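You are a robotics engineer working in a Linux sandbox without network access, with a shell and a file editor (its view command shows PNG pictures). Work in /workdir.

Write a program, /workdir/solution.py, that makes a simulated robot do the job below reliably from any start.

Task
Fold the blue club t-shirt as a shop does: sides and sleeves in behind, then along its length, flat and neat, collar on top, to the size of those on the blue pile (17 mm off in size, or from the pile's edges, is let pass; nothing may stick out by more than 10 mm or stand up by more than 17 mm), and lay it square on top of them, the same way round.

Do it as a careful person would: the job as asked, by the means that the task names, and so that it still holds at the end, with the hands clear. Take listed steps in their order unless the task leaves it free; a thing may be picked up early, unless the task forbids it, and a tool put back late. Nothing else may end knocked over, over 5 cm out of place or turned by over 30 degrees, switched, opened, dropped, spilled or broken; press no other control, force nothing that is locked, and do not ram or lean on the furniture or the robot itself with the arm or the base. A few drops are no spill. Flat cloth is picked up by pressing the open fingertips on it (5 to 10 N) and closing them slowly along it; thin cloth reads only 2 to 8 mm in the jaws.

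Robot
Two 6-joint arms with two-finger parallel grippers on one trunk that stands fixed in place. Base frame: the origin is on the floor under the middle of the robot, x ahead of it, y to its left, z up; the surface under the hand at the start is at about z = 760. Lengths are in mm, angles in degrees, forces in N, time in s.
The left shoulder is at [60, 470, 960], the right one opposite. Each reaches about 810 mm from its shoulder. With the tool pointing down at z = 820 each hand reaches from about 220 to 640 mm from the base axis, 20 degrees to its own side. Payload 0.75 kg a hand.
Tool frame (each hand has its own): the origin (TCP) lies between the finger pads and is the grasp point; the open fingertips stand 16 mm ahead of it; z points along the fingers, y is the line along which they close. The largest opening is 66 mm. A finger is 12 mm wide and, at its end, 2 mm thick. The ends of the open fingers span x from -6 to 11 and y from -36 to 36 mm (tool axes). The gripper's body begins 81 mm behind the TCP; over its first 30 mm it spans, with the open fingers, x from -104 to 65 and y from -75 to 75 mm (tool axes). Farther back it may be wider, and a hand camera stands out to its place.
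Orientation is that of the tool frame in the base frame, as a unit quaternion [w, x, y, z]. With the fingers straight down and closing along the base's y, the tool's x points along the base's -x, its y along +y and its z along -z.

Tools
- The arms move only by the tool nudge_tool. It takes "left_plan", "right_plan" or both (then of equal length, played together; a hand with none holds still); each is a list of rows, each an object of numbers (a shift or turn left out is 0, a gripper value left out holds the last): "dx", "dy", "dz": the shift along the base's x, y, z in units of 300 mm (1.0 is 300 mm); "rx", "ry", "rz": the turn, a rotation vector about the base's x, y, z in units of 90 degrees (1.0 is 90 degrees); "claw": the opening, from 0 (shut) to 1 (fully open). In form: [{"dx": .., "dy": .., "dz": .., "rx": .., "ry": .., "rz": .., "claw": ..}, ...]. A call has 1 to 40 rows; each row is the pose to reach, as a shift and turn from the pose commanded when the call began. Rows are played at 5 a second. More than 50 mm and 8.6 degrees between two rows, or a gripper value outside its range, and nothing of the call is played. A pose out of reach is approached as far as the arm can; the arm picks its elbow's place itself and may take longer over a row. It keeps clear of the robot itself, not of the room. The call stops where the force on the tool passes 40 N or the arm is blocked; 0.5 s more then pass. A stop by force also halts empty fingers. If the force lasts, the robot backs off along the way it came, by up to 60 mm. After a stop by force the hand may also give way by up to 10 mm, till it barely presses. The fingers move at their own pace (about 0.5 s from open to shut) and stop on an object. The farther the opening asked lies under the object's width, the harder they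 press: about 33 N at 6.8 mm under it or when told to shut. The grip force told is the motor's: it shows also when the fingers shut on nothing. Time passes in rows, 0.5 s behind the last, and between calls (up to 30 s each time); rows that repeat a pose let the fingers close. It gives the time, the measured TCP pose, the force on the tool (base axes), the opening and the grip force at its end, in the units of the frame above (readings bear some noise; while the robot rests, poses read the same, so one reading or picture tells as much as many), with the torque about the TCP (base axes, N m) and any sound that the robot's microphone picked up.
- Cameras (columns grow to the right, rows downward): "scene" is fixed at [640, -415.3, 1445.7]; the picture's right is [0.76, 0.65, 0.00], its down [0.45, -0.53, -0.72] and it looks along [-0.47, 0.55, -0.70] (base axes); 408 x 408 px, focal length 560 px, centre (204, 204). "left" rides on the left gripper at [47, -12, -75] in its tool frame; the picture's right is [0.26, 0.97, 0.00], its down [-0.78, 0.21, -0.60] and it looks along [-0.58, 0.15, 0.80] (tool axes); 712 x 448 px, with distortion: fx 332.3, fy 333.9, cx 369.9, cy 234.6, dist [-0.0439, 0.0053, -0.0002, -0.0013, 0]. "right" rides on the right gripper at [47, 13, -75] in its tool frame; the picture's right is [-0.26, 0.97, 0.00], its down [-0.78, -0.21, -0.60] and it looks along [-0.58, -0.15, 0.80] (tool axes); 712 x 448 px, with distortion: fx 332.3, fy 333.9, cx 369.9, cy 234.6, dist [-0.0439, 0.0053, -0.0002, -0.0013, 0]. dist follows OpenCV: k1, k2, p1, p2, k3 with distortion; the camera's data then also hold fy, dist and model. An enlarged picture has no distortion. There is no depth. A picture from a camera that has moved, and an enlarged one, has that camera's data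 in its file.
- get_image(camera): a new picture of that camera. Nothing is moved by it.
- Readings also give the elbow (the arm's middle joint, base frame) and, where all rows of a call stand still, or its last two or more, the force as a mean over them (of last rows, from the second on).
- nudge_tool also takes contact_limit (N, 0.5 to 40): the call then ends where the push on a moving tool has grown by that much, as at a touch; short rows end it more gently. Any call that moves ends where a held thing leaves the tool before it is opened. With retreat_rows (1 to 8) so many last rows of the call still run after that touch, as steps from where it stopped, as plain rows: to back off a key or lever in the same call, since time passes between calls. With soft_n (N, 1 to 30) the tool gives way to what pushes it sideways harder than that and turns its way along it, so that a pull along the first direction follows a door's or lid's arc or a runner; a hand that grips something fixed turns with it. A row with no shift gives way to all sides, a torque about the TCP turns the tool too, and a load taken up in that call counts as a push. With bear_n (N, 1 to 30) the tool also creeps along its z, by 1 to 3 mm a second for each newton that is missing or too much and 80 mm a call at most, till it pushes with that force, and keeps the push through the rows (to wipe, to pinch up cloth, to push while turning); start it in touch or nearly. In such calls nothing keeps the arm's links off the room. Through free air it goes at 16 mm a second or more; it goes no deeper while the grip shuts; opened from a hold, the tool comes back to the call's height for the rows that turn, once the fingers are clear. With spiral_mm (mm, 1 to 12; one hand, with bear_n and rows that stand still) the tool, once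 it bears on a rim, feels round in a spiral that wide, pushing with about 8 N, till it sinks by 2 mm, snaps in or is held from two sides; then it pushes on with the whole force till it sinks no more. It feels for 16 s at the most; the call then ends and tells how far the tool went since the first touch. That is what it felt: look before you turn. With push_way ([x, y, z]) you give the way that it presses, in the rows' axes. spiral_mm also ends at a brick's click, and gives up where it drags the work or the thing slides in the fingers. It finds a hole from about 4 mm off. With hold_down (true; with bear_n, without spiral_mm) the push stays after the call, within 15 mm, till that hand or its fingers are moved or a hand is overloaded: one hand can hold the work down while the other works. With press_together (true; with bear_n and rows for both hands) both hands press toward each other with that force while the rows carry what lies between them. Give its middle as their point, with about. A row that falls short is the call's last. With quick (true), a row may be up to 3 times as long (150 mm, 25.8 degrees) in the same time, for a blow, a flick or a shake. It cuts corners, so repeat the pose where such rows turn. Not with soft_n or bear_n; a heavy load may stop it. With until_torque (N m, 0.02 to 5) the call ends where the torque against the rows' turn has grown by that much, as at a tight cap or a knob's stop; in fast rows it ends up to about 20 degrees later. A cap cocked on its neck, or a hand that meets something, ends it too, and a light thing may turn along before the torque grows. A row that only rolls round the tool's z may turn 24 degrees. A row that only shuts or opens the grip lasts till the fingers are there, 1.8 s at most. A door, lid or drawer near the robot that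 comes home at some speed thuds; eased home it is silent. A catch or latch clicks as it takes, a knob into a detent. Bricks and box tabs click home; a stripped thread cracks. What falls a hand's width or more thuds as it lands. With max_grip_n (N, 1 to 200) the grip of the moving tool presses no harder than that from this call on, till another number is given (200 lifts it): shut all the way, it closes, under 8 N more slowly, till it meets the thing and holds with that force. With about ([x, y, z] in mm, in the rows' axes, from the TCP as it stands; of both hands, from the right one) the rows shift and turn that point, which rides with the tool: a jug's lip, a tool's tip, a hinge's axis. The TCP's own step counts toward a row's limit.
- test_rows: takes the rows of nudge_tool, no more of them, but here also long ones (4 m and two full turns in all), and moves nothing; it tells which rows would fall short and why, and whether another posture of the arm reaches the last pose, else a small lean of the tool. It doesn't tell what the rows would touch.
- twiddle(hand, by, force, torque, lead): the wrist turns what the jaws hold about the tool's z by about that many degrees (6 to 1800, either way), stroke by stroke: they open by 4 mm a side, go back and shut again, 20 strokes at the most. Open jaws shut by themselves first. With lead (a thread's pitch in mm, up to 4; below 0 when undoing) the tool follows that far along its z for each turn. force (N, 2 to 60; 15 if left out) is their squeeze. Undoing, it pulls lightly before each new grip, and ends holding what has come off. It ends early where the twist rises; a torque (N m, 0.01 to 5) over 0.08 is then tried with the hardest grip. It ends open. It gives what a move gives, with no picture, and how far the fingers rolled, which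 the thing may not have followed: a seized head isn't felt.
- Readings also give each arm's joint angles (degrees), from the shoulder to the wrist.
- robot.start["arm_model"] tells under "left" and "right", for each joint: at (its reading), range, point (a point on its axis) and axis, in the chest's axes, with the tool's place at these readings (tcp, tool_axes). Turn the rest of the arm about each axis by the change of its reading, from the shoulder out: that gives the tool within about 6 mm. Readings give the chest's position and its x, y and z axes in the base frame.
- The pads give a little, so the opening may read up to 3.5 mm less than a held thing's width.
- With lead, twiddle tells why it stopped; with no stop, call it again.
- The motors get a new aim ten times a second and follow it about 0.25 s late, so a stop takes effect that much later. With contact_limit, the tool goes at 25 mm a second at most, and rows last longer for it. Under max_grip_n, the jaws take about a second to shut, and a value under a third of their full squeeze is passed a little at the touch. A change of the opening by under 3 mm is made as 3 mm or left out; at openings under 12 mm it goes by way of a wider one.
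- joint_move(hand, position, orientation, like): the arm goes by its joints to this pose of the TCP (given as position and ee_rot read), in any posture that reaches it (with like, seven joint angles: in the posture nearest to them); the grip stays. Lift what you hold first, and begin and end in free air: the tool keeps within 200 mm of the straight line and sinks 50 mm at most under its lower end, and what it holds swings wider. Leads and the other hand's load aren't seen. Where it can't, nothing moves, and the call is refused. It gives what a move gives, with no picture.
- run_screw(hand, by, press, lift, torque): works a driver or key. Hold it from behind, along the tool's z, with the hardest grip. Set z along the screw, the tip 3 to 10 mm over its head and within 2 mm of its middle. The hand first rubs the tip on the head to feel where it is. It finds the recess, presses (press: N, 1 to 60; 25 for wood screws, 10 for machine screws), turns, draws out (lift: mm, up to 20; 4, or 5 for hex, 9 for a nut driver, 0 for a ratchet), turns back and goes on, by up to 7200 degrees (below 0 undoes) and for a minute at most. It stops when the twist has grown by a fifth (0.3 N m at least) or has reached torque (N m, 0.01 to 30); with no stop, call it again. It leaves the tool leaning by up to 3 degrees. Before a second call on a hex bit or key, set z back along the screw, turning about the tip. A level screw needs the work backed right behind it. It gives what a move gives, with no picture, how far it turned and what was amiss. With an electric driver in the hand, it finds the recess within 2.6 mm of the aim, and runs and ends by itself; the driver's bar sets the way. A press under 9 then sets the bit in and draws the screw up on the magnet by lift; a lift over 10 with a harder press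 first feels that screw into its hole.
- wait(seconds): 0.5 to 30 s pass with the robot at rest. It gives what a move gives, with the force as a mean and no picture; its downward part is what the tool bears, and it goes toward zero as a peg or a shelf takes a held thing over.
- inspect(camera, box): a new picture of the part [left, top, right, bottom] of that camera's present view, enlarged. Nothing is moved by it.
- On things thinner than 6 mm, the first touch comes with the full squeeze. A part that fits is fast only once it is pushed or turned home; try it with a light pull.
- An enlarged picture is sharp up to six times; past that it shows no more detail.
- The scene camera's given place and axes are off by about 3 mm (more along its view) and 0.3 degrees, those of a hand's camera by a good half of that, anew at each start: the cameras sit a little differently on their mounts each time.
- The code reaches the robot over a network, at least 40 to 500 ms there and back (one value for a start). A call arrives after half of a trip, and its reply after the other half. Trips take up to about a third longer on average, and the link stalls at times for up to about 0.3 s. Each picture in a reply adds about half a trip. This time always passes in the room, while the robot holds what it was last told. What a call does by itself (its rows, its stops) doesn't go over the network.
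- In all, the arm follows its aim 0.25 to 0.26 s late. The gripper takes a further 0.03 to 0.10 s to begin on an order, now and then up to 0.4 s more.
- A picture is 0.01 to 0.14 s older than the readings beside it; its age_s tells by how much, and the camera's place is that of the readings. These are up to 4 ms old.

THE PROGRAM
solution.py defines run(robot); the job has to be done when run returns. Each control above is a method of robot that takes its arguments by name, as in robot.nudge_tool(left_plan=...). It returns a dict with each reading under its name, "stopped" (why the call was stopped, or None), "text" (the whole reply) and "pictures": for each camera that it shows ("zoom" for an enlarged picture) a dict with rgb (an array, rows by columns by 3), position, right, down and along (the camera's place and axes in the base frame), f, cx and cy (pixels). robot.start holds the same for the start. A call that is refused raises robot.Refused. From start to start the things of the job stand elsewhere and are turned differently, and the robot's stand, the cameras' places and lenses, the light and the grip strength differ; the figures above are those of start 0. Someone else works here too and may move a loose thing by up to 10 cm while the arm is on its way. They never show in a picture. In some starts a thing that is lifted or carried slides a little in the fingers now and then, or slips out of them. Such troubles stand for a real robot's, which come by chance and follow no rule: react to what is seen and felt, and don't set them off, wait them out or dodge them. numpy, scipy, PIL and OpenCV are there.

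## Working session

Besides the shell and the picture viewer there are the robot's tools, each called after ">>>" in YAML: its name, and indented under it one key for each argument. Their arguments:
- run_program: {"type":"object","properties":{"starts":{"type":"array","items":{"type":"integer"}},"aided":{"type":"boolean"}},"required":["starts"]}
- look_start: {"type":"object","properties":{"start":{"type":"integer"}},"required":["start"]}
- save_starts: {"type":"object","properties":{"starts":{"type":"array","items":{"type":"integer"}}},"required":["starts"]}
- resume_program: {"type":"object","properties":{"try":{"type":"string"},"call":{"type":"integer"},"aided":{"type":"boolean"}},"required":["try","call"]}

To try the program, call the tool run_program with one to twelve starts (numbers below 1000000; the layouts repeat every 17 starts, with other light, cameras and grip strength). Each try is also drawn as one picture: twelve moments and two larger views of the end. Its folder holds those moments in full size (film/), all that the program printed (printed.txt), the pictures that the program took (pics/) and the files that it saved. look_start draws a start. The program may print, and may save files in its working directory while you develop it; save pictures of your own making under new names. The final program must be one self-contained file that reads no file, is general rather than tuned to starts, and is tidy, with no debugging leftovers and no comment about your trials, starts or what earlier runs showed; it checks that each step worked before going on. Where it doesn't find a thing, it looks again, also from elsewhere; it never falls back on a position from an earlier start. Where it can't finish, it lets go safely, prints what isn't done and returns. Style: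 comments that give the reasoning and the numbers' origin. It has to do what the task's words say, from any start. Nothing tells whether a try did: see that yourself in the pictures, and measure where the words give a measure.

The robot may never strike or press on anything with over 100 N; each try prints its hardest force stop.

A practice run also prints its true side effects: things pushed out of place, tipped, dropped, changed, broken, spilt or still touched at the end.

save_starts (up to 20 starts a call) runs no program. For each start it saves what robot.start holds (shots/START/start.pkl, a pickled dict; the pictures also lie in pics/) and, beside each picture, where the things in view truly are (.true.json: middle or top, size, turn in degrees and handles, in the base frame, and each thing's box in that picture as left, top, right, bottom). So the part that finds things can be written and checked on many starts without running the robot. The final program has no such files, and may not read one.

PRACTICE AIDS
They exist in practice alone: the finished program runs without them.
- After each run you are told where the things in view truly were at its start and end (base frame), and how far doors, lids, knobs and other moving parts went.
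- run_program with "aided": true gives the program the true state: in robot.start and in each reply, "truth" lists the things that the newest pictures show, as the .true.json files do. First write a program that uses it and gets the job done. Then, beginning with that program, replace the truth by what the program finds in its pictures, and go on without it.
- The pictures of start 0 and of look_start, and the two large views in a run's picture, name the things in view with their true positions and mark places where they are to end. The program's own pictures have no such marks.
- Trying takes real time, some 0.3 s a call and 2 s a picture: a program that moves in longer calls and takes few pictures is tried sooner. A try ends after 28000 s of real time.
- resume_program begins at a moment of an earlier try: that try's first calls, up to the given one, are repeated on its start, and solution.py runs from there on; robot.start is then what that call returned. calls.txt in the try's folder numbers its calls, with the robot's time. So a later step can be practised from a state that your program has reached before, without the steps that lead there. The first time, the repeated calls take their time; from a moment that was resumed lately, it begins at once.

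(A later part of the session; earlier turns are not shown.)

```bash
cd /workdir && cat src/c_arm.py
```

```text
# ---------------------------------------------------------------- arms

TIP = np.array([2.5, 0.0, 16.0])   # middle of the fingertips in the tool frame
JAWS = 66.0
# The front rim of the gripper's body, from the fingertips (tool axes).
BODY = np.array([[x, y, -97.0] for x in (-106.0, -20.0, 63.0) for y in (-75.0, 0.0, 75.0)])
# Friction holds the three big joints still while their aim is within this much of them.
PLAY = np.radians([0.27, 0.62, 0.55])
UPPER_ARM_KINK = 11.3   # the line shoulder-elbow leans this much more than the shoulder joint reads


def tool_axes(facing, lean=0.0):
    """Fingers level on the table; the tool leans by `lean` degrees, its tips toward `facing`.

    The hand camera looks toward `facing` too, and the fingers close across it.
    """
    ahead = np.r_[heading(facing), 0.0]
    z = -UP * np.cos(np.radians(lean)) + ahead * np.sin(np.radians(lean))
    y = np.cross(UP, ahead)
    return np.array([np.cross(y, z), y, z]).T


class Pose:
    """Where the fingertips truly are to be, with the tool's axes and the opening in mm."""

    def __init__(self, tip, axes, opening=None):
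        self.tip, self.axes, self.opening = np.array(tip, float), axes, opening

    def shifted(self, by, opening=None):
        return Pose(self.tip + by, self.axes, opening)

    def facing(self):
        """The way that a ridge of cloth between the jaws runs, in degrees."""
        return bearing(-across(self.axes[:2, 1]))

    def steps_to(self, other, step, turn):
        angle = np.degrees(norm(rotvec(other.axes @ self.axes.T)))
        return int(np.ceil(max(1, norm(other.tip - self.tip) / step, angle / turn)))

    def toward(self, other, share):
        turn = rot(rotvec(other.axes @ self.axes.T) * share)
        opening = other.opening
        if opening is not None and self.opening is not None:
            opening = self.opening + (opening - self.opening) * share
        return Pose(self.tip + (other.tip - self.tip) * share, turn @ self.axes, opening)


class Arm:
    """One arm's geometry, and the gap between its readings and the truth."""

    def __init__(self, name, start):
        self.name = name
        model = start["arm_model"][name]
        points = np.array(model["point"]) + start["chest position"]
        self.shoulder = points[1]
        self.upper, self.fore = norm(points[3] - points[1]), norm(points[5] - points[3])
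        self.hand = norm(np.array(model["tcp"]) + start["chest position"] - points[5])
        self.most_shoulder, self.most_bend = model["range"][1][1], model["range"][5][1]
        self.sightings = []
        self.moves = 0
        self.pile = None                       # the frame of the one thing that stands in the way
        self.read(start)
        self.aim = Pose(self.tcp, self.axes)   # the robot's aim, as a reading
        self.strain = np.zeros(3)              # where in its play each big joint rests
        self.offset = np.zeros(6)              # the usual gap from reading to aim, play apart
        self.rest = np.zeros(6)                # that gap after the last move

    def read(self, reply):
        w, x, y, z = reply[self.name + "_ee_rot"]
        self.tcp = np.array(reply[self.name + "_position"], float)
        self.axes = Rotation.from_quat([x, y, z, w]).as_matrix()
        self.opening = reply[self.name + "_grip_width"]

    def jacobian(self, tcp, axes):
        """How the tool moves and turns with each of the six joints, elbow up."""
        wrist = tcp - axes[:, 2] * self.hand
        out = unit(wrist - self.shoulder)
        span = min(norm(wrist - self.shoulder), self.upper + self.fore - 0.1)
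        pitch = unit([-out[1], out[0], 0.0])
        along = (self.upper ** 2 - self.fore ** 2 + span ** 2) / (2 * span)
        elbow = self.shoulder + out * along + np.cross(out, pitch) * np.sqrt(self.upper ** 2 - along ** 2)
        forearm = unit(wrist - elbow)
        bend = np.cross(forearm, axes[:, 2])
        bend = unit(bend * np.sign(bend @ pitch + 0.3 * norm(bend)) + 0.05 * pitch)
        points = np.array([self.shoulder, self.shoulder, elbow, wrist, wrist, wrist])
        directions = np.array([UP, pitch, pitch, forearm, bend, axes[:, 2]])
        return np.vstack([np.cross(directions, tcp - points).T, directions.T])

    def aims_for(self, readings, offset):
        """Aims that bring the tool to these readings: each joint is led on by its play."""
        aims, last = [], self.tcp - self.axes[:, 2] * self.hand
        for pose in readings:
            jacobian = self.jacobian(pose.tip, pose.axes)[:, :3]
            wrist = pose.tip - pose.axes[:, 2] * self.hand
            levers = jacobian[:3] + np.cross(jacobian[3:].T, wrist - pose.tip).T
            turns = np.linalg.solve(levers.T @ levers + 10.0 ** 2 * np.eye(3), levers.T @ (wrist - last))
            moving = np.abs(turns) * np.linalg.norm(levers, axis=0) > 0.7
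            self.strain = np.where(moving, PLAY * np.sign(turns), self.strain)
            lead = jacobian @ self.strain + offset
            aims.append(Pose(pose.tip + lead[:3], rot(lead[3:]) @ pose.axes, pose.opening))
            last = wrist
        return aims

    def arrived(self, aim, offset, trust):
        """Learn from where a move has ended. Without an aim, the robot has put its own back at the tool."""
        self.moves += 1
        self.aim = aim or Pose(self.tcp, self.axes)
        jacobian = self.jacobian(self.tcp, self.axes)
        gap = np.r_[self.aim.tip - self.tcp, rotvec(self.aim.axes @ self.axes.T)]
        if aim is None:
            offset = self.offset = np.zeros(6)
        usual = gap - jacobian[:, :3] @ self.strain
        self.offset = self.offset + trust * (usual - self.offset) * (aim is not None)
        self.strain = np.clip(np.linalg.lstsq(jacobian, gap - offset, rcond=None)[0][:3], -PLAY, PLAY)
        self.rest = gap - jacobian[:, :3] @ self.strain

    def carried(self, pose, shift):
        """The pose shifted a little by the big joints alone, so that the wrist's play stays out of it."""
        jacobian = self.jacobian(self.tcp, self.axes)[:, :3]
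        levers = jacobian[:3] + np.cross(jacobian[3:].T, self.axes @ TIP).T
        turns = np.linalg.solve(levers.T @ levers + 30.0 ** 2 * np.eye(3), levers.T @ shift)
        return Pose(pose.tip + levers @ turns, rot(jacobian[3:] @ turns) @ pose.axes)

    def note(self, view):
        """Learn from a located picture how far the tool is from its reading."""
        turn = view.axes @ view.told_axes.T
        shift = view.place + turn @ (self.tcp - view.told_place) - self.tcp
        scale = np.array([2.0] * 3 + [0.012] * 3)   # how well a picture tells it (mm, radians)
        rows = self.jacobian(self.tcp, self.axes) / scale[:, None]
        self.sightings.append((self.tcp, self.moves, rows.T @ rows, rows.T @ (np.r_[shift, rotvec(turn)] / scale)))

    def error(self, tcp, axes):
        """Shift and turn from reading to truth, as joint offsets fitted to near and recent sightings."""
        if not self.sightings:
            return np.zeros(6)
        places, moves, normals, sides = map(np.array, zip(*self.sightings[-40:]))
        weights = (0.5 + np.linalg.norm(places - tcp, axis=1) / 100 + 0.3 * np.minimum(self.moves - moves, 3)) ** -2
        offsets = np.linalg.solve(np.eye(6) / 0.04 ** 2 + np.tensordot(weights, normals, 1), weights @ sides)
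        return self.jacobian(tcp, axes) @ offsets

    def truth_of(self, tcp, axes, opening=None):
        error = self.error(tcp, axes)
        axes = rot(error[3:]) @ axes
        return Pose(tcp + error[:3] + axes @ TIP, axes, opening)

    def reading_for(self, pose):
        """The reading at which the tool truly has this pose."""
        tcp = pose.tip - pose.axes @ TIP
        error = self.error(tcp, pose.axes)
        error = self.error(tcp - error[:3], rot(-error[3:]) @ pose.axes)
        return tcp - error[:3], rot(-error[3:]) @ pose.axes

    def spare(self, tip, axes):
        """Degrees (or mm of clearance) left to the nearest limit, for a stack of tool axes."""
        error = self.error(tip - axes[0] @ TIP, axes[0])
        pointing = axes[:, :, 2] @ rot(-error[3:]).T
        wrist = tip - error[:3] - axes @ TIP - pointing * self.hand - self.shoulder
        span, radius = np.linalg.norm(wrist, axis=1), np.linalg.norm(wrist[:, :2], axis=1)
        cosine = (self.upper ** 2 - self.fore ** 2 + span ** 2) / (2 * span * self.upper)
        upper = np.arctan2(radius, wrist[:, 2]) - np.arccos(np.minimum(cosine, 1))
        elbow = self.upper * np.c_[wrist[:, :2] * (np.sin(upper) / radius)[:, None], np.cos(upper)]
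        bend = np.degrees(np.arccos(np.clip(np.sum((wrist - elbow) * pointing, 1) / self.fore, -1, 1)))
        body = tip + np.swapaxes(axes @ BODY.T, 1, 2)
        if self.pile is not None:
            over = np.abs(self.pile.local(body)) < (PILE_LENGTH / 2 + 25, PILE_WIDTH / 2 + 25)
            body[..., 2] -= PILE_TOP * over.all(2)
        clearance = body[..., 2].min(1) - TABLE_Z
        # Kept in hand: 12 mm of stretch, 1.5 degrees at the shoulder, 6 at the wrist,
        # 10 from the straight wrist (where its joints flip), and 8 mm under the gripper's body.
        return np.min([(self.upper + self.fore - 12 - span) / 5, bend - 10, self.most_bend - 6 - bend, clearance - 8,
                       self.most_shoulder - 1.5 - np.degrees(upper) + UPPER_ARM_KINK], 0)

    def leaned(self, pose, way=None, extra=0.0):
        """The pose, leaned toward `way` (degrees; else away from the shoulder) no more than the arm
        needs to reach it, and what is then spare."""
        way = bearing(pose.tip - self.shoulder) if way is None else way
        turns = np.outer(np.radians(np.arange(0, 110, 1.0)), np.r_[-across(heading(way)), 0])
        axes = Rotation.from_rotvec(turns).as_matrix() @ pose.axes
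        spare = self.spare(pose.tip, axes) - extra
        best = np.argmax(np.minimum(spare, 0))
        return Pose(pose.tip, axes[best], pose.opening), spare[best]

    def within_reach(self, pose):
        """The pose with the lean that it needs; if no lean will do, it is drawn in toward the shoulder."""
        inward = np.r_[unit((self.shoulder - pose.tip)[:2]), 0.0]
        for short in range(0, 300, 3):
            near, spare = self.leaned(pose.shifted(inward * short, pose.opening))
            if spare >= 0:
                break
        return near

    def upright(self, tip, opening=None, turn=0.0):
        """Fingers down at `tip`, turned so much from the way that the arm points."""
        return Pose(tip, tool_axes(bearing(tip - self.shoulder) + turn), opening)

    def halfway(self, first, second):
        """The pose between two others. The wrist can't roll round by the back, so it takes the long way."""
        middle = first.toward(second, 0.5)
        turns = [wrap(pose.facing() - bearing(pose.tip - self.shoulder)) for pose in (first, second)]
        return self.upright(middle.tip, middle.opening, np.mean(turns)) if np.ptp(turns) > 130 else middle

    def level(self, tip, facing=None):
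        """A pose with both fingertips at the height of `tip`, facing as near to `facing` as
        the arm can; None where that is out of reach."""
        straight = bearing(tip - self.shoulder)
        turn = 0.0 if facing is None else wrap(facing - straight)
        for share in np.linspace(1, 0, 1 + int(abs(turn) / 4 + 0.99)):
            pose, spare = self.leaned(self.upright(tip, None, turn * share), straight + turn * share, 0.5)
            if spare >= 0:
                return pose
        return None


class Trouble(Exception):
    """A step has not worked; what lies on the table has to be looked at afresh."""


class Rig:
    """Both arms and their cameras."""

    def __init__(self, robot):
        self.robot = robot
        self.arms = {hand: Arm(hand, robot.start) for hand in HANDS}
        self.map = None

    def pose(self, hand):
        """Where the hand truly is."""
        arm = self.arms[hand]
        return arm.truth_of(arm.tcp, arm.axes, arm.opening)

    def send(self, rows, **options):
        """One call of the arms' tool; the rows are aims, for each hand."""
        arguments = {}
        for hand in rows[0]:
            start = self.arms[hand].aim
            arguments[hand + "_plan"] = plan = []
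            for pose in (row[hand] for row in rows):
                values = np.r_[(pose.tip - start.tip) / 300, rotvec(pose.axes @ start.axes.T) / (np.pi / 2)]
                plan.append(dict(zip(("dx", "dy", "dz", "rx", "ry", "rz"), map(float, values))))
                if pose.opening is not None:
                    plan[-1]["claw"] = float(np.clip(pose.opening / JAWS, 0, 1))
        reply = self.robot.nudge_tool(**arguments, **options)
        for arm in self.arms.values():
            arm.read(reply)
        return reply

    def play(self, plans, fine=False, **options):
        """Play rows of true poses, as many for each hand. Fine moves go on from the last one's error."""
        offsets = {hand: self.arms[hand].rest if fine else self.arms[hand].offset for hand in plans}
        aims = {}
        for hand, plan in plans.items():
            arm = self.arms[hand]
            aims[hand] = arm.aims_for([Pose(*arm.reading_for(pose), pose.opening) for pose in plan], offsets[hand])
        rows, last = [], {hand: self.arms[hand].aim for hand in plans}
        for poses in zip(*aims.values()):   # no step may pass 50 mm or 8.6 degrees
            row = dict(zip(plans, poses))
            parts = max(last[hand].steps_to(row[hand], 49.5, 8.5) for hand in plans)
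            rows += [{hand: last[hand].toward(row[hand], (i + 1) / parts) for hand in plans} for i in range(parts)]
            last = row
        for first in range(0, len(rows), 40):
            part = rows[first:first + 40]
            reply = self.send(part, **options)
            for hand in plans:
                arm, aim = self.arms[hand], Pose(part[-1][hand].tip, part[-1][hand].axes)
                lost = reply["stopped"] or norm(aim.tip - arm.tcp - arm.offset[:3]) > 40
                # Only a free arm tells its usual error; the first moves and a limit of reach tell most.
                free = arm.opening > 20 and not fine and first + 40 >= len(rows)
                trust = 1.0 if hand + " hand out of reach" in reply["text"] else max(0.25, 1 / (1.3 + arm.moves)) * free
                arm.arrived(None if lost else aim, offsets[hand], trust)
            if reply["stopped"]:
                raise Trouble("a move was stopped: %s" % reply["stopped"])

    def reachable(self, poses, linked):
        """The poses as the arms can take them. Linked hands hold one cloth: where one falls short, both give way."""
        for _ in range(3):
            near = {hand: self.arms[hand].within_reach(pose) for hand, pose in poses.items()}
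            short = max((near[hand].tip - poses[hand].tip for hand in poses), key=norm)
            if not linked or norm(short) < 1:
                break
            poses = {hand: pose.shifted(short, pose.opening) for hand, pose in poses.items()}
        return near

    def go(self, *waypoints, step=42.0, turn=7.5, stay=0, linked=False):
        """Lead the hands through waypoints (each a pose for every hand), leaning them as reach demands."""
        last, rows = {hand: self.pose(hand) for hand in waypoints[0]}, []
        for poses in waypoints:
            poses = self.reachable(poses, linked)
            middle = {hand: self.arms[hand].halfway(last[hand], poses[hand]) for hand in poses}
            count = max(middle[hand].steps_to(poses[hand], step / 2, turn / 2) for hand in poses)
            for share in np.linspace(0, 2, count + 1)[1:]:
                ends = (last, middle, share) if share < 1 else (middle, poses, share - 1)
                rows.append(self.reachable({h: ends[0][h].toward(ends[1][h], ends[2]) for h in poses}, linked))
            last = poses
        self.play({hand: [row[hand] for row in rows + rows[-1:] * stay] for hand in last})

    def settle(self, tips, tolerance=2.0, tries=2):
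        """Friction leaves the fingertips some millimetres off: move on by what is missing."""
        for _ in range(tries):
            plans = {}
            for hand, tip in tips.items():
                now = self.pose(hand)
                if norm(tip - now.tip) > tolerance:
                    plans[hand] = [self.arms[hand].carried(now, (tip - now.tip) * share) for share in (0.6, 1.0)]
            if not plans:
                break
            self.play(plans, fine=True)

    def grip(self, hands, opening):
        """Move the fingers alone."""
        self.send([{hand: self.arms[hand].aim.shifted(0, opening) for hand in hands}])

    def view(self, hand, picture):
        """A hand camera's picture, with its pose as far as the arm's errors are known."""
        arm = self.arms[hand]
        view = View(picture, hand, arm.opening)
        error = arm.error(arm.tcp, arm.axes)
        turn = rot(error[3:])
        view.place = arm.tcp + error[:3] + turn @ (view.told_place - arm.tcp)
        view.axes = turn @ view.told_axes
        return view

    def look(self, hand):
        view = self.view(hand, self.robot.get_image(camera=hand)["pictures"][hand])
        if self.map is not None and self.map.locate(view):
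            self.arms[hand].note(view)
        return view
```

```bash
cd /workdir && cat src/d_sight.py
```

```text
# ---------------------------------------------------------------- what lies on the table

BLUE = 0.15   # the shirts' blueness is over 0.3 even in shade; that of the cover and the print is under 0.05

# Shapes are in mm: (toward the collar, to the left of that). The pile's were measured on its top shirt.
PILE_TOP = 42.0
PILE_LENGTH, PILE_WIDTH = 222.0, 180.0


def mirrored(half):
    """A whole outline from its left half."""
    half = np.array(half, float)
    return np.vstack([half, half[::-1] * (1, -1)])


PILE_OUTLINE = mirrored([(-110, 70), (-102, 83), (-75, 87), (80, 90), (90, 84), (99, 61), (108, 50), (98, 20)])
PILE_PRINT = mirrored([(-80, 12), (-55, 12), (2, 36)])


def cells_in(polygon):
    mask = np.zeros(GRID_SHAPE, np.uint8)
    cv2.fillPoly(mask, [np.int32(np.round(to_cells(polygon) * 8))], 1, shift=3)
    return mask > 0


def sample(image, xy):
    """Values of a top view at table points."""
    cells = to_cells(xy)
    return ndimage.map_coordinates(image.astype(np.float32), [cells[..., 1], cells[..., 0]], order=1, mode="nearest")


def depth_in(mask):
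    """Distance from the mask's rim in mm, positive inside."""
    inside, outside = (cv2.distanceTransform(m.astype(np.uint8), cv2.DIST_L2, 5) for m in (mask, ~mask))
    return np.where(mask, inside - 0.5, 0.5 - outside) * CELL


def largest_part(mask):
    count, labels, stats, _ = cv2.connectedComponentsWithStats(mask.astype(np.uint8))
    return labels == 1 + np.argmax(stats[1:, cv2.CC_STAT_AREA]) if count > 1 else mask


def along_rim(polygon, spacing=6.0):
    """Evenly spaced points on a polygon."""
    pieces = zip(polygon, np.roll(polygon, -1, 0))
    return np.vstack([np.linspace(a, b, max(1, int(norm(b - a) / spacing)), endpoint=False) for a, b in pieces])


class Frame:
    """A place on the table with a heading in degrees."""

    def __init__(self, origin, angle):
        self.origin, self.angle = np.array(origin, float), float(angle)
        self.axes = np.array([heading(angle), across(heading(angle))])

    def __call__(self, points):
        return self.origin + np.asarray(points, float) @ self.axes

    def local(self, xy):
        return (np.asarray(xy, float)[..., :2] - self.origin) @ self.axes.T


def search_shape(evidence, inner, outer, holes=(), rim=18.0):
    """The frame in which `inner` covers most of the evidence (-1 to 1) and least of it lies round `outer`."""
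    coarse = 4
    small = cv2.resize(evidence.astype(np.float32), None, fx=1 / coarse, fy=1 / coarse, interpolation=cv2.INTER_AREA)
    size, middle = CELL * coarse, (outer.min(0) + outer.max(0)) / 2
    half = int((np.linalg.norm(outer - middle, axis=1).max() + rim) / size) + 2

    def drawn(polygons, angle):
        outlines = [Frame((0, 0), angle)(polygon - middle)[:, ::-1] / size + half for polygon in polygons]
        return cv2.fillPoly(np.zeros((2 * half + 1,) * 2, np.uint8), [np.int32(np.round(o * 8)) for o in outlines], 1, shift=3)

    best = (-np.inf, None)
    for angle in range(0, 360, 4):
        most = drawn([outer, *holes], angle)
        weights = np.float32(drawn([inner, *holes], angle)) + most - grow(most, int(rim / size))
        _, score, _, cell = cv2.minMaxLoc(cv2.filter2D(small, -1, weights, borderType=cv2.BORDER_CONSTANT))
        if score / np.abs(weights).sum() > best[0]:
            place = Frame(from_cells((np.array(cell) + 0.5) * coarse - 0.5), angle)
            best = (score / np.abs(weights).sum(), Frame(place(-middle), angle))
    return best


def snap(frame, points, mask, seen, scale=3.0):
    """Move a frame till its points lie on the mask's rim; points far from the rim count little."""
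    depth, known = depth_in(mask), shrink(seen, 3)

    def moved(x):
        return Frame(frame.origin + x[:2] * 10, frame.angle + x[2] * 3)

    points = points[sample(known, frame(points)) > 0.5]
    if len(points) < 10:
        return frame
    return moved(least_squares(lambda x: sample(depth, moved(x)(points)), np.zeros(3), loss="cauchy",
                               f_scale=scale, diff_step=None, x_scale=1.0, jac="3-point").x)


def table_edge(views):
    """The x at which the red cover begins; the table's edge runs along y."""
    colours, seen = top_view(views)
    colours = colours.astype(np.float32) + 5
    red = (colours[..., 0] > 2 * colours[..., 1]) & (colours[..., 0] > 1.6 * colours[..., 2])
    middle = np.abs(GRID_XY[0, :, 1] - 150) < 350
    share = red[:, middle].sum(1) / np.maximum(seen[:, middle].sum(1), 50)
    covered = np.flatnonzero(ndimage.minimum_filter1d(share, 15, origin=-7) > 0.04)
    if not len(covered):
        raise Trouble("the table's edge is not in view")
    return float(GRID_XY[covered[0], 0, 0])


def blue_in(views, height):
    """Where the views show blue at this height, and where they show anything."""
    colours, seen = top_view(views, height)
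    return (blueness(cv2.GaussianBlur(colours, (0, 0), 0.8)) > BLUE) & seen, seen


def find_pile(views):
    """The frame of the pile's top shirt, by its outline and its print; None if it is not in view."""
    blue, seen = blue_in(views, PILE_TOP - 5)
    score, frame = search_shape(2.0 * blue - seen, PILE_OUTLINE, PILE_OUTLINE, [PILE_PRINT])
    if score < 0.62:
        return None
    solid = ndimage.binary_fill_holes(shrink(grow(blue, 5), 5))
    return snap(frame, along_rim(PILE_OUTLINE), solid, seen)


class Sight:
    """The loose shirt from above: its outline, and its print."""

    def __init__(self, views, pile, height=6.0):
        self.views = views
        votes = np.zeros(GRID_SHAPE, np.float32)
        self.seen = np.zeros(GRID_SHAPE, bool)
        for view in views:
            colours, seen, coarse = view.from_above(height)
            if pile is not None:
                seen &= ~self.behind(pile, view, height)
            tint = blueness(cv2.GaussianBlur(colours, (0, 0), 0.8))
            # A raised fold hides the cover from one side only, so red that is seen outweighs blue.
            # Grey may be cover, but also print, deep shade or an arm.
            light = colours.max(2)
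            blue = tint > BLUE * np.clip(light / 70, 0.35, 1)   # in deep shade all colours fade
            vote = np.where(blue, 1.0, np.where(tint < -0.25, -4.0, -0.9 * (light > 60)))
            votes += seen * vote / np.maximum(coarse, 0.7) ** 3
            self.seen |= seen
        self.blue = grow(shrink(votes > 0, 1), 1)
        # The print is white: gaps of its size within the blue are cloth too.
        self.cloth = ndimage.binary_fill_holes(largest_part(shrink(grow(self.blue, 4), 4)))
        self.area = self.cloth.sum() * CELL ** 2
        self.points = GRID_XY[self.cloth].astype(float)
        self.depth = depth_in(self.cloth)

    @staticmethod
    def behind(pile, view, height):
        """The cells that the pile hides from a camera; its lower shirt may stand out by 15 mm."""
        corners = pile(mirrored([(-PILE_LENGTH / 2 - 12, PILE_WIDTH / 2 + 15), (PILE_LENGTH / 2 + 15, PILE_WIDTH / 2 + 15)]))
        above = view.place[2] - TABLE_Z
        shadow = view.place[:2] + (corners - view.place[:2]) * (above - height) / (above - PILE_TOP)
        return cells_in(cv2.convexHull(np.float32(np.vstack([corners, shadow])))[:, 0])

    def tip(self, way, inset=15.0):
        """The spot just inside the cloth's farthest end in this direction, and the way that end points."""
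        inner = self.points[sample(self.depth, self.points) > 4]
        end = inner[np.argmax(inner @ way)]
        near = self.points[np.linalg.norm(self.points - end, axis=1) < 40]
        out = unit(end - near.mean(0))
        return end - out * (inset - 5), out

    def ends(self):
        """The two tips that lie farthest apart, the left one first."""
        hull = cv2.convexHull(np.float32(self.points))[:, 0].astype(float)
        gaps = hull[:, None] - hull
        way = unit(gaps[np.unravel_index(np.argmax(np.linalg.norm(gaps, axis=2)), gaps.shape[:2])])
        way = way * np.sign(way[1] or 1)
        return self.tip(way), self.tip(-way)

    def reach(self, point, way, most=70.0):
        """How far the cloth goes on from a point in this direction; negative if it ends before the point."""
        steps = np.arange(-most, most, 0.5)
        inside = sample(self.depth, point + np.outer(steps, way)) > 0
        return float(steps[np.flatnonzero(inside)[-1]]) if inside.any() else -most

    def agrees(self, view, pile, spot):
        """Whether a closer picture still shows the cloth round this spot where it was."""
        close = Sight([view], pile)
        zone = close.seen & self.seen & (np.linalg.norm(GRID_XY - spot[:2].astype(np.float32), axis=2) < 90)
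        wrong = zone & ((close.blue & (self.depth < -14)) | (~close.blue & shrink(self.blue, 8)))
        return wrong.sum() < 0.12 * zone.sum() + 30


# The shirt as it lies flat, from the middle of its hem; measured on pictures of it.
SHIRT = mirrored([(0, 157), (242, 159), (236, 200), (315, 248), (372, 165), (408, 72), (424, 53), (412, 35)])
SHIRT_PRINT = mirrored([(200, 55), (228, 55), (322, 45)])
SHIRT_LENGTH, SHIRT_SIDE = 424.0, 157.0
SLEEVE_TIP = SHIRT[3]


def shoulder_line(n):
    """How far from the hem the shirt ends, so far from its middle."""
    return float(np.interp(abs(n), SHIRT[6:2:-1, 1], SHIRT[6:2:-1, 0]))


def cut(polygon, point, away):
    """What is left of a polygon when all beyond `point`, in the direction `away`, is taken off."""
    beyond = (polygon - point) @ np.asarray(away, float)
    kept = []
    for a, b, over_a, over_b in zip(polygon, np.roll(polygon, -1, 0), beyond, np.roll(beyond, -1)):
        if over_a <= 0:
            kept.append(a)
        if over_a * over_b < 0:
            kept.append(a + (b - a) * over_a / (over_a - over_b))
    return np.array(kept)


def between(left, right):
    """The shirt between two lines along it."""
    return cut(cut(SHIRT, (0, left), (0, 1)), (0, right), (0, -1))


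class Lie:
    """One way in which the shirt may lie: cloth all over `inner`, none outside `outer`."""

    def __init__(self, sight, inner, outer):
        _, frame = search_shape(2.0 * sight.cloth - sight.seen, inner, outer)
        points = along_rim(inner)
        sure = np.array([cv2.pointPolygonTest(np.float32(outer), tuple(p), True) < 1 for p in points])
        self.frame = frame = snap(frame, points[sure], sight.cloth, sight.seen)
        body = cells_in(frame(inner))
        wrong = (shrink(body, 4) & ~sight.cloth) | (sight.cloth & ~grow(cells_in(frame(outer)), 4))
        self.misfit = wrong.sum() / body.sum()
        # Only the front bears a print.
        self.front = (cells_in(frame(SHIRT_PRINT)) & sight.cloth & ~sight.blue).sum() * CELL ** 2 > 200


def lying_flat(sight):
    """The body spread out; the sleeves may be bent in."""
    return Lie(sight, between(158, -158), SHIRT)


def lying_slant(sight, side):
    """Folded from a sleeve's tip to the hem's far corner; `side` (1 or -1) is that corner's, which lies flat."""
    inner, outer = (cut(SHIRT, (d, 0), (-0.75, -0.66 * side)) for d in (165, 60))
    inner = cut(inner, (0, -90 * side), (0, -side))
    return Lie(sight, inner, outer)
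```

```bash
cd /workdir && cat src/e_cloth.py
```

```text
# ---------------------------------------------------------------- handling cloth

# Hand poses (x, y, height, facing, lean) whose pictures together show the whole work place,
# and those that show the pile's side of the table.
OVER_SHIRT = {"left": (370, 170, 410, -60, 10), "right": (332, -410, 435, 108, -12)}
OVER_PILE = {"left": (290, 400, 420, -15, -4), "right": (374, -300, 400, 10, -8)}


def outlook(places, ahead=0.0):
    return {hand: Pose(at((x + ahead, y), height), tool_axes(facing, lean), JAWS)
            for hand, (x, y, height, facing, lean) in places.items()}


class Bench:
    """The table with the pile on it, and the plain moves of work with cloth."""

    def __init__(self, robot):
        self.rig = rig = Rig(robot)
        pictures = robot.start["pictures"]
        views = [View(pictures["scene"], "scene")] + [rig.view(hand, pictures[hand]) for hand in HANDS]
        for places in (OVER_PILE, OVER_SHIRT):
            rig.go(outlook(places))
            views += [rig.look(hand) for hand in HANDS]
        rig.map = TableMap(views)
        for hand, view in zip(HANDS, views[-2:]):
            rig.arms[hand].note(view)
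        self.edge = table_edge(views)
        self.set_pile(find_pile(views[-4:]))
        self.sight = Sight(views[-2:], self.pile)

    def set_pile(self, frame):
        self.pile = frame
        for arm in self.rig.arms.values():
            arm.pile = frame

    def look(self, hands):
        """Pictures from these hands; what they show of the cover for the first time extends the map."""
        views = [self.rig.look(hand) for hand in hands]
        for view in views:
            if view.located:
                self.rig.map.add(view, only_new=True)
        return views

    def survey(self):
        """Look at the shirt from above with both hands."""
        self.rig.go(outlook(OVER_SHIRT, max(0.0, self.edge - 240)))
        self.sight = Sight(self.look(HANDS), self.pile)
        return self.sight

    def stance(self, hand, spot, facing, most=110.0):
        """The pose that pinches up a ridge along `facing` at a spot, or None if that is out of reach."""
        arm = self.rig.arms[hand]
        if abs(wrap(facing - bearing(spot - arm.shoulder[:2]))) > most:
            facing += 180
        return arm.level(at(spot), facing)

    def take(self, choose, opening=36.0, least=0.3):
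        """Pinch the cloth at the poses that `choose` picks from a sight; a miss is followed by a fresh look."""
        for miss in range(3):
            poses = choose(self.sight)
            if None in poses.values():
                raise Trouble("the cloth is out of reach")
            if self.pinch(poses, opening + 4 * miss, 1.5 - 2 * miss):
                if min(self.rig.arms[hand].opening for hand in poses) > least:
                    return
                self.let_go(poses, opening)
            self.survey()
        raise Trouble("the fingers got no hold of the cloth")

    def pinch(self, poses, opening, height):
        """Shut the fingers on the table at these poses, unless a look from close by shows the shirt moved."""
        rig = self.rig
        rig.go({**outlook(OVER_PILE), **{hand: pose.shifted(UP * 70, JAWS) for hand, pose in poses.items()}})
        if not all([self.sight.agrees(rig.look(hand), self.pile, pose.tip) for hand, pose in poses.items()]):
            print('DBG moved')
            return False
        rig.go({hand: pose.shifted(UP * (height + 26), opening) for hand, pose in poses.items()})
        for above in (20.0, 0.0):
            rig.settle({hand: pose.tip + UP * (height + above) for hand, pose in poses.items()}, tries=1)
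        rig.grip(poses, 0.0)
        print('DBG pinch', {h: (rig.pose(h).tip - p.tip, rig.arms[h].opening, round(p.facing()), round(np.degrees(np.arccos(-p.axes[2, 2])))) for h, p in poses.items()})
        return True

    def check_hold(self, hands):
        for hand in hands:
            if self.rig.arms[hand].opening < 0.2:   # empty jaws read 0, two layers of cloth about 2
                raise Trouble("the cloth has slipped from the %s hand" % hand)

    def let_go(self, hands, opening=30.0):
        self.rig.grip(hands, opening)
        self.rig.go({hand: self.rig.pose(hand).shifted(UP * 90) for hand in hands})

    def put_down(self):
        """After a mishap: lower whatever the hands still hold onto the free part of the table, and let go."""
        arms = self.rig.arms
        holding = [hand for hand in HANDS if 0.2 <= arms[hand].opening < 15]
        if holding:
            tips = {hand: self.rig.pose(hand).tip for hand in holding}
            middle = np.mean(list(tips.values()), 0)
            if middle[2] > TABLE_Z + 40:
                shift = np.array([self.edge + 150, min(middle[1], -80.0), middle[2]]) - middle
                self.rig.go(*({hand: arms[hand].upright(np.r_[(tip + shift)[:2], z]) for hand, tip in tips.items()}
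                              for z in (max(middle[2], TABLE_Z + 200), TABLE_Z + 35)), linked=True)
        self.let_go(HANDS, JAWS)

    def lay_line(self, start, end):
        """Hang the shirt from the right hand and lay it in a line: its farthest corner comes to lie free."""
        rig, arm = self.rig, self.rig.arms["right"]
        here = rig.pose("right").tip
        rig.go(*({"right": arm.upright(tip)} for tip in (here + UP * 100, at(start, 540))), stay=3)
        self.check_hold(["right"])
        rig.go(*({"right": arm.upright(tip)} for tip in (at(start, 510), at(end + unit(start - end) * 70, 30), at(end, 18))))
        self.let_go(["right"])


class Hold:
    """The shirt in both hands. Their poses follow from the left hand's place and the way to the right hand."""

    def __init__(self, bench, stretch):
        self.bench, self.rig = bench, bench.rig
        self.left, right = (self.rig.pose(hand).tip[:2] for hand in HANDS)
        self.way, self.span = bearing(right - self.left), norm(right - self.left) + stretch
        self.ridges = {hand: self.rig.pose(hand).facing() - self.way for hand in HANDS}

    def poses(self, left, way, height, tilt=0.0):
        """With a tilt, the fingers point away from the robot by so many degrees."""
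        tips = {"left": at(left, height), "right": at(left + heading(way) * self.span, height)}
        tilted = rot(np.r_[heading(way), 0] * np.radians(tilt))
        poses = {}
        for hand, tip in tips.items():
            arm = self.rig.arms[hand]
            turn = wrap(way + self.ridges[hand] - bearing(tip - arm.shoulder))
            poses[hand] = Pose(tip, tilted @ arm.upright(tip, None, np.clip(turn, -150, 150)).axes)
        return poses

    def move(self, *places, **options):
        self.rig.go(*(self.poses(*place) for place in places), linked=True, **options)
        self.bench.check_hold(HANDS)

    def settle(self, *place):
        self.rig.settle({hand: pose.tip for hand, pose in self.poses(*place).items()}, 2.5, 1)

    def lay(self, end, way, toward, depth, drag=30.0, low=20.0):
        """Hang the shirt, `depth` long, and lay it down behind the hands, which end at `end`.

        Toward the robot the side that faces the robot goes down, away from it up.
        """
        draw = across(heading(way)) * (-1 if toward else 1)
        start = end - draw * (depth + drag)
        start[0] = max(start[0], 230.0)   # nearer than this the right arm can't stand upright
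        self.move((self.left, self.way, 70), (start, way, depth + 35), stay=3)
        self.move((start, way, depth + 10), (end - draw * drag, way, low + 12), (end, way, low), step=30)
```

```bash
cd /workdir && cat src/f_fold.py
```

```text
# ---------------------------------------------------------------- spreading and folding

FITS = 0.07   # share of an outline that may differ from a known way of lying; wrong ones differ by 0.17 or more
HALF_WIDTH = 91.0
INSET = 13.0


class Folder(Bench):

    def collar_room(self):
        """The y up to which the shirt may lie without touching the pile."""
        return min(self.pile(PILE_OUTLINE)[:, 1].min() - 30, 110.0)

    def line_out(self, spot, leftward):
        """Lay the shirt in a line from the tip that `spot` picks."""
        def choose(sight):
            point, out = spot(sight)
            return {"right": self.stance("right", point, bearing(-out))}

        self.take(choose, 40.0)
        left, right = np.array([self.edge + 150, 20.0]), np.array([self.edge + 190, -530.0])
        self.lay_line(*((right, left) if leftward else (left, right)))
        self.survey()

    def open_out(self):
        """Take the line by both ends and lay it away from the robot, so that the collar comes near."""
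        self.take(lambda sight: {hand: self.stance(hand, point, bearing(-out))
                                 for hand, (point, out) in zip(HANDS, sight.ends())})
        end = np.array([max(620.0, self.edge + 340), min(60.0, self.collar_room())])
        Hold(self, 10).lay(end, -92, False, 335)
        self.let_go(HANDS)
        self.survey()

    def side_stances(self, lie, side, collar, hem):
        """The left hand on the shoulder and the right on the hem, so far from the shirt's middle."""
        frame, poses = lie.frame, {}
        for hand, point, end in (("left", (shoulder_line(collar), side * collar), 1), ("right", (0, side * hem), -1)):
            way = frame.axes[0] * end
            spot = frame(point) + way * (self.sight.reach(frame(point), way, 30) - INSET)
            poses[hand] = self.stance(hand, spot, bearing(-way))
        return poses

    def known_lies(self):
        flat = lying_flat(self.sight)
        lies = [(flat, 1), (flat, -1)] + [(lying_slant(self.sight, side), side) for side in (1, -1)]
        print('DBG lies', [(round(float(l.misfit), 3), bool(l.front), round(l.frame.angle)) for l, _ in lies])
        return [(lie, side) for lie, side in lies if lie.misfit < FITS]

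    def side_hold(self):
        """A side of the shirt that lies flat and that both hands reach."""
        for lie, side in self.known_lies():
            for collar in (145, 120, 95):
                poses = self.side_stances(lie, side, collar, SHIRT_SIDE - INSET)
                if None not in poses.values():
                    return lie, side, poses
        raise Trouble("no side of the shirt is in reach")

    def lay_flat(self):
        """Hang the shirt by one side and lay it front up, the collar to the left."""
        chosen = []

        def choose(sight):
            chosen[:] = self.side_hold()
            return chosen[2]

        self.take(choose)
        lie, side, _ = chosen
        toward = (side == 1) == bool(lie.front)
        end = np.array([self.edge + (35 if toward else 325), self.collar_room() - 60])
        Hold(self, 10).lay(end, -90, toward, 400, 20)
        self.let_go(HANDS)
        self.survey()

    def tuck_near(self):
        """Hang the shirt from the near fold line and lay it toward the robot: that side ends up behind."""
        self.take(lambda sight: self.side_stances(lying_flat(sight), 1, HALF_WIDTH, HALF_WIDTH), 30.0, 1.2)
        end = np.array([self.edge + 28, min(self.collar_room(), 55.0) - 36])
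        hold = Hold(self, 10)
        hold.lay(end, -90, True, 340, 25, 14)
        hold.settle(end, -90, 12)
        self.let_go(HANDS)
        self.survey()

    def far_fold(self, sight):
        lie = Lie(sight, between(HALF_WIDTH, -158), between(HALF_WIDTH, -250))
        frame = lie.frame
        near = [np.median([sight.reach(frame((d, HALF_WIDTH)), frame.axes[1], 30) for d in ds]) + HALF_WIDTH
                for ds in (range(240, 380, 10), range(20, 160, 10))]
        print('DBG half', lie.misfit, near, frame.origin, frame.angle)
        return self.side_stances(lie, -1, 2 * HALF_WIDTH - near[0], 2 * HALF_WIDTH - near[1])

    def tuck_far(self):
        """Lift the far fold line till its side hangs free, and lay it back with that side swung under."""
        self.take(self.far_fold, 30.0, 1.2)
        hold = Hold(self, 10)
        inward = -across(heading(hold.way))

        def places(*path):
            return [(hold.left + inward * by, hold.way, height) for by, height in path]

        hold.move(*places((8, 45), (45, 115), (100, 160), (140, 170)), step=25, stay=2)
        hold.move(*places((135, 145), (90, 100), (40, 52), (5, 22), (-4, 12)), step=18)
        hold.settle(*places((-4, 12))[0])
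        self.let_go(HANDS)
        self.survey()
```

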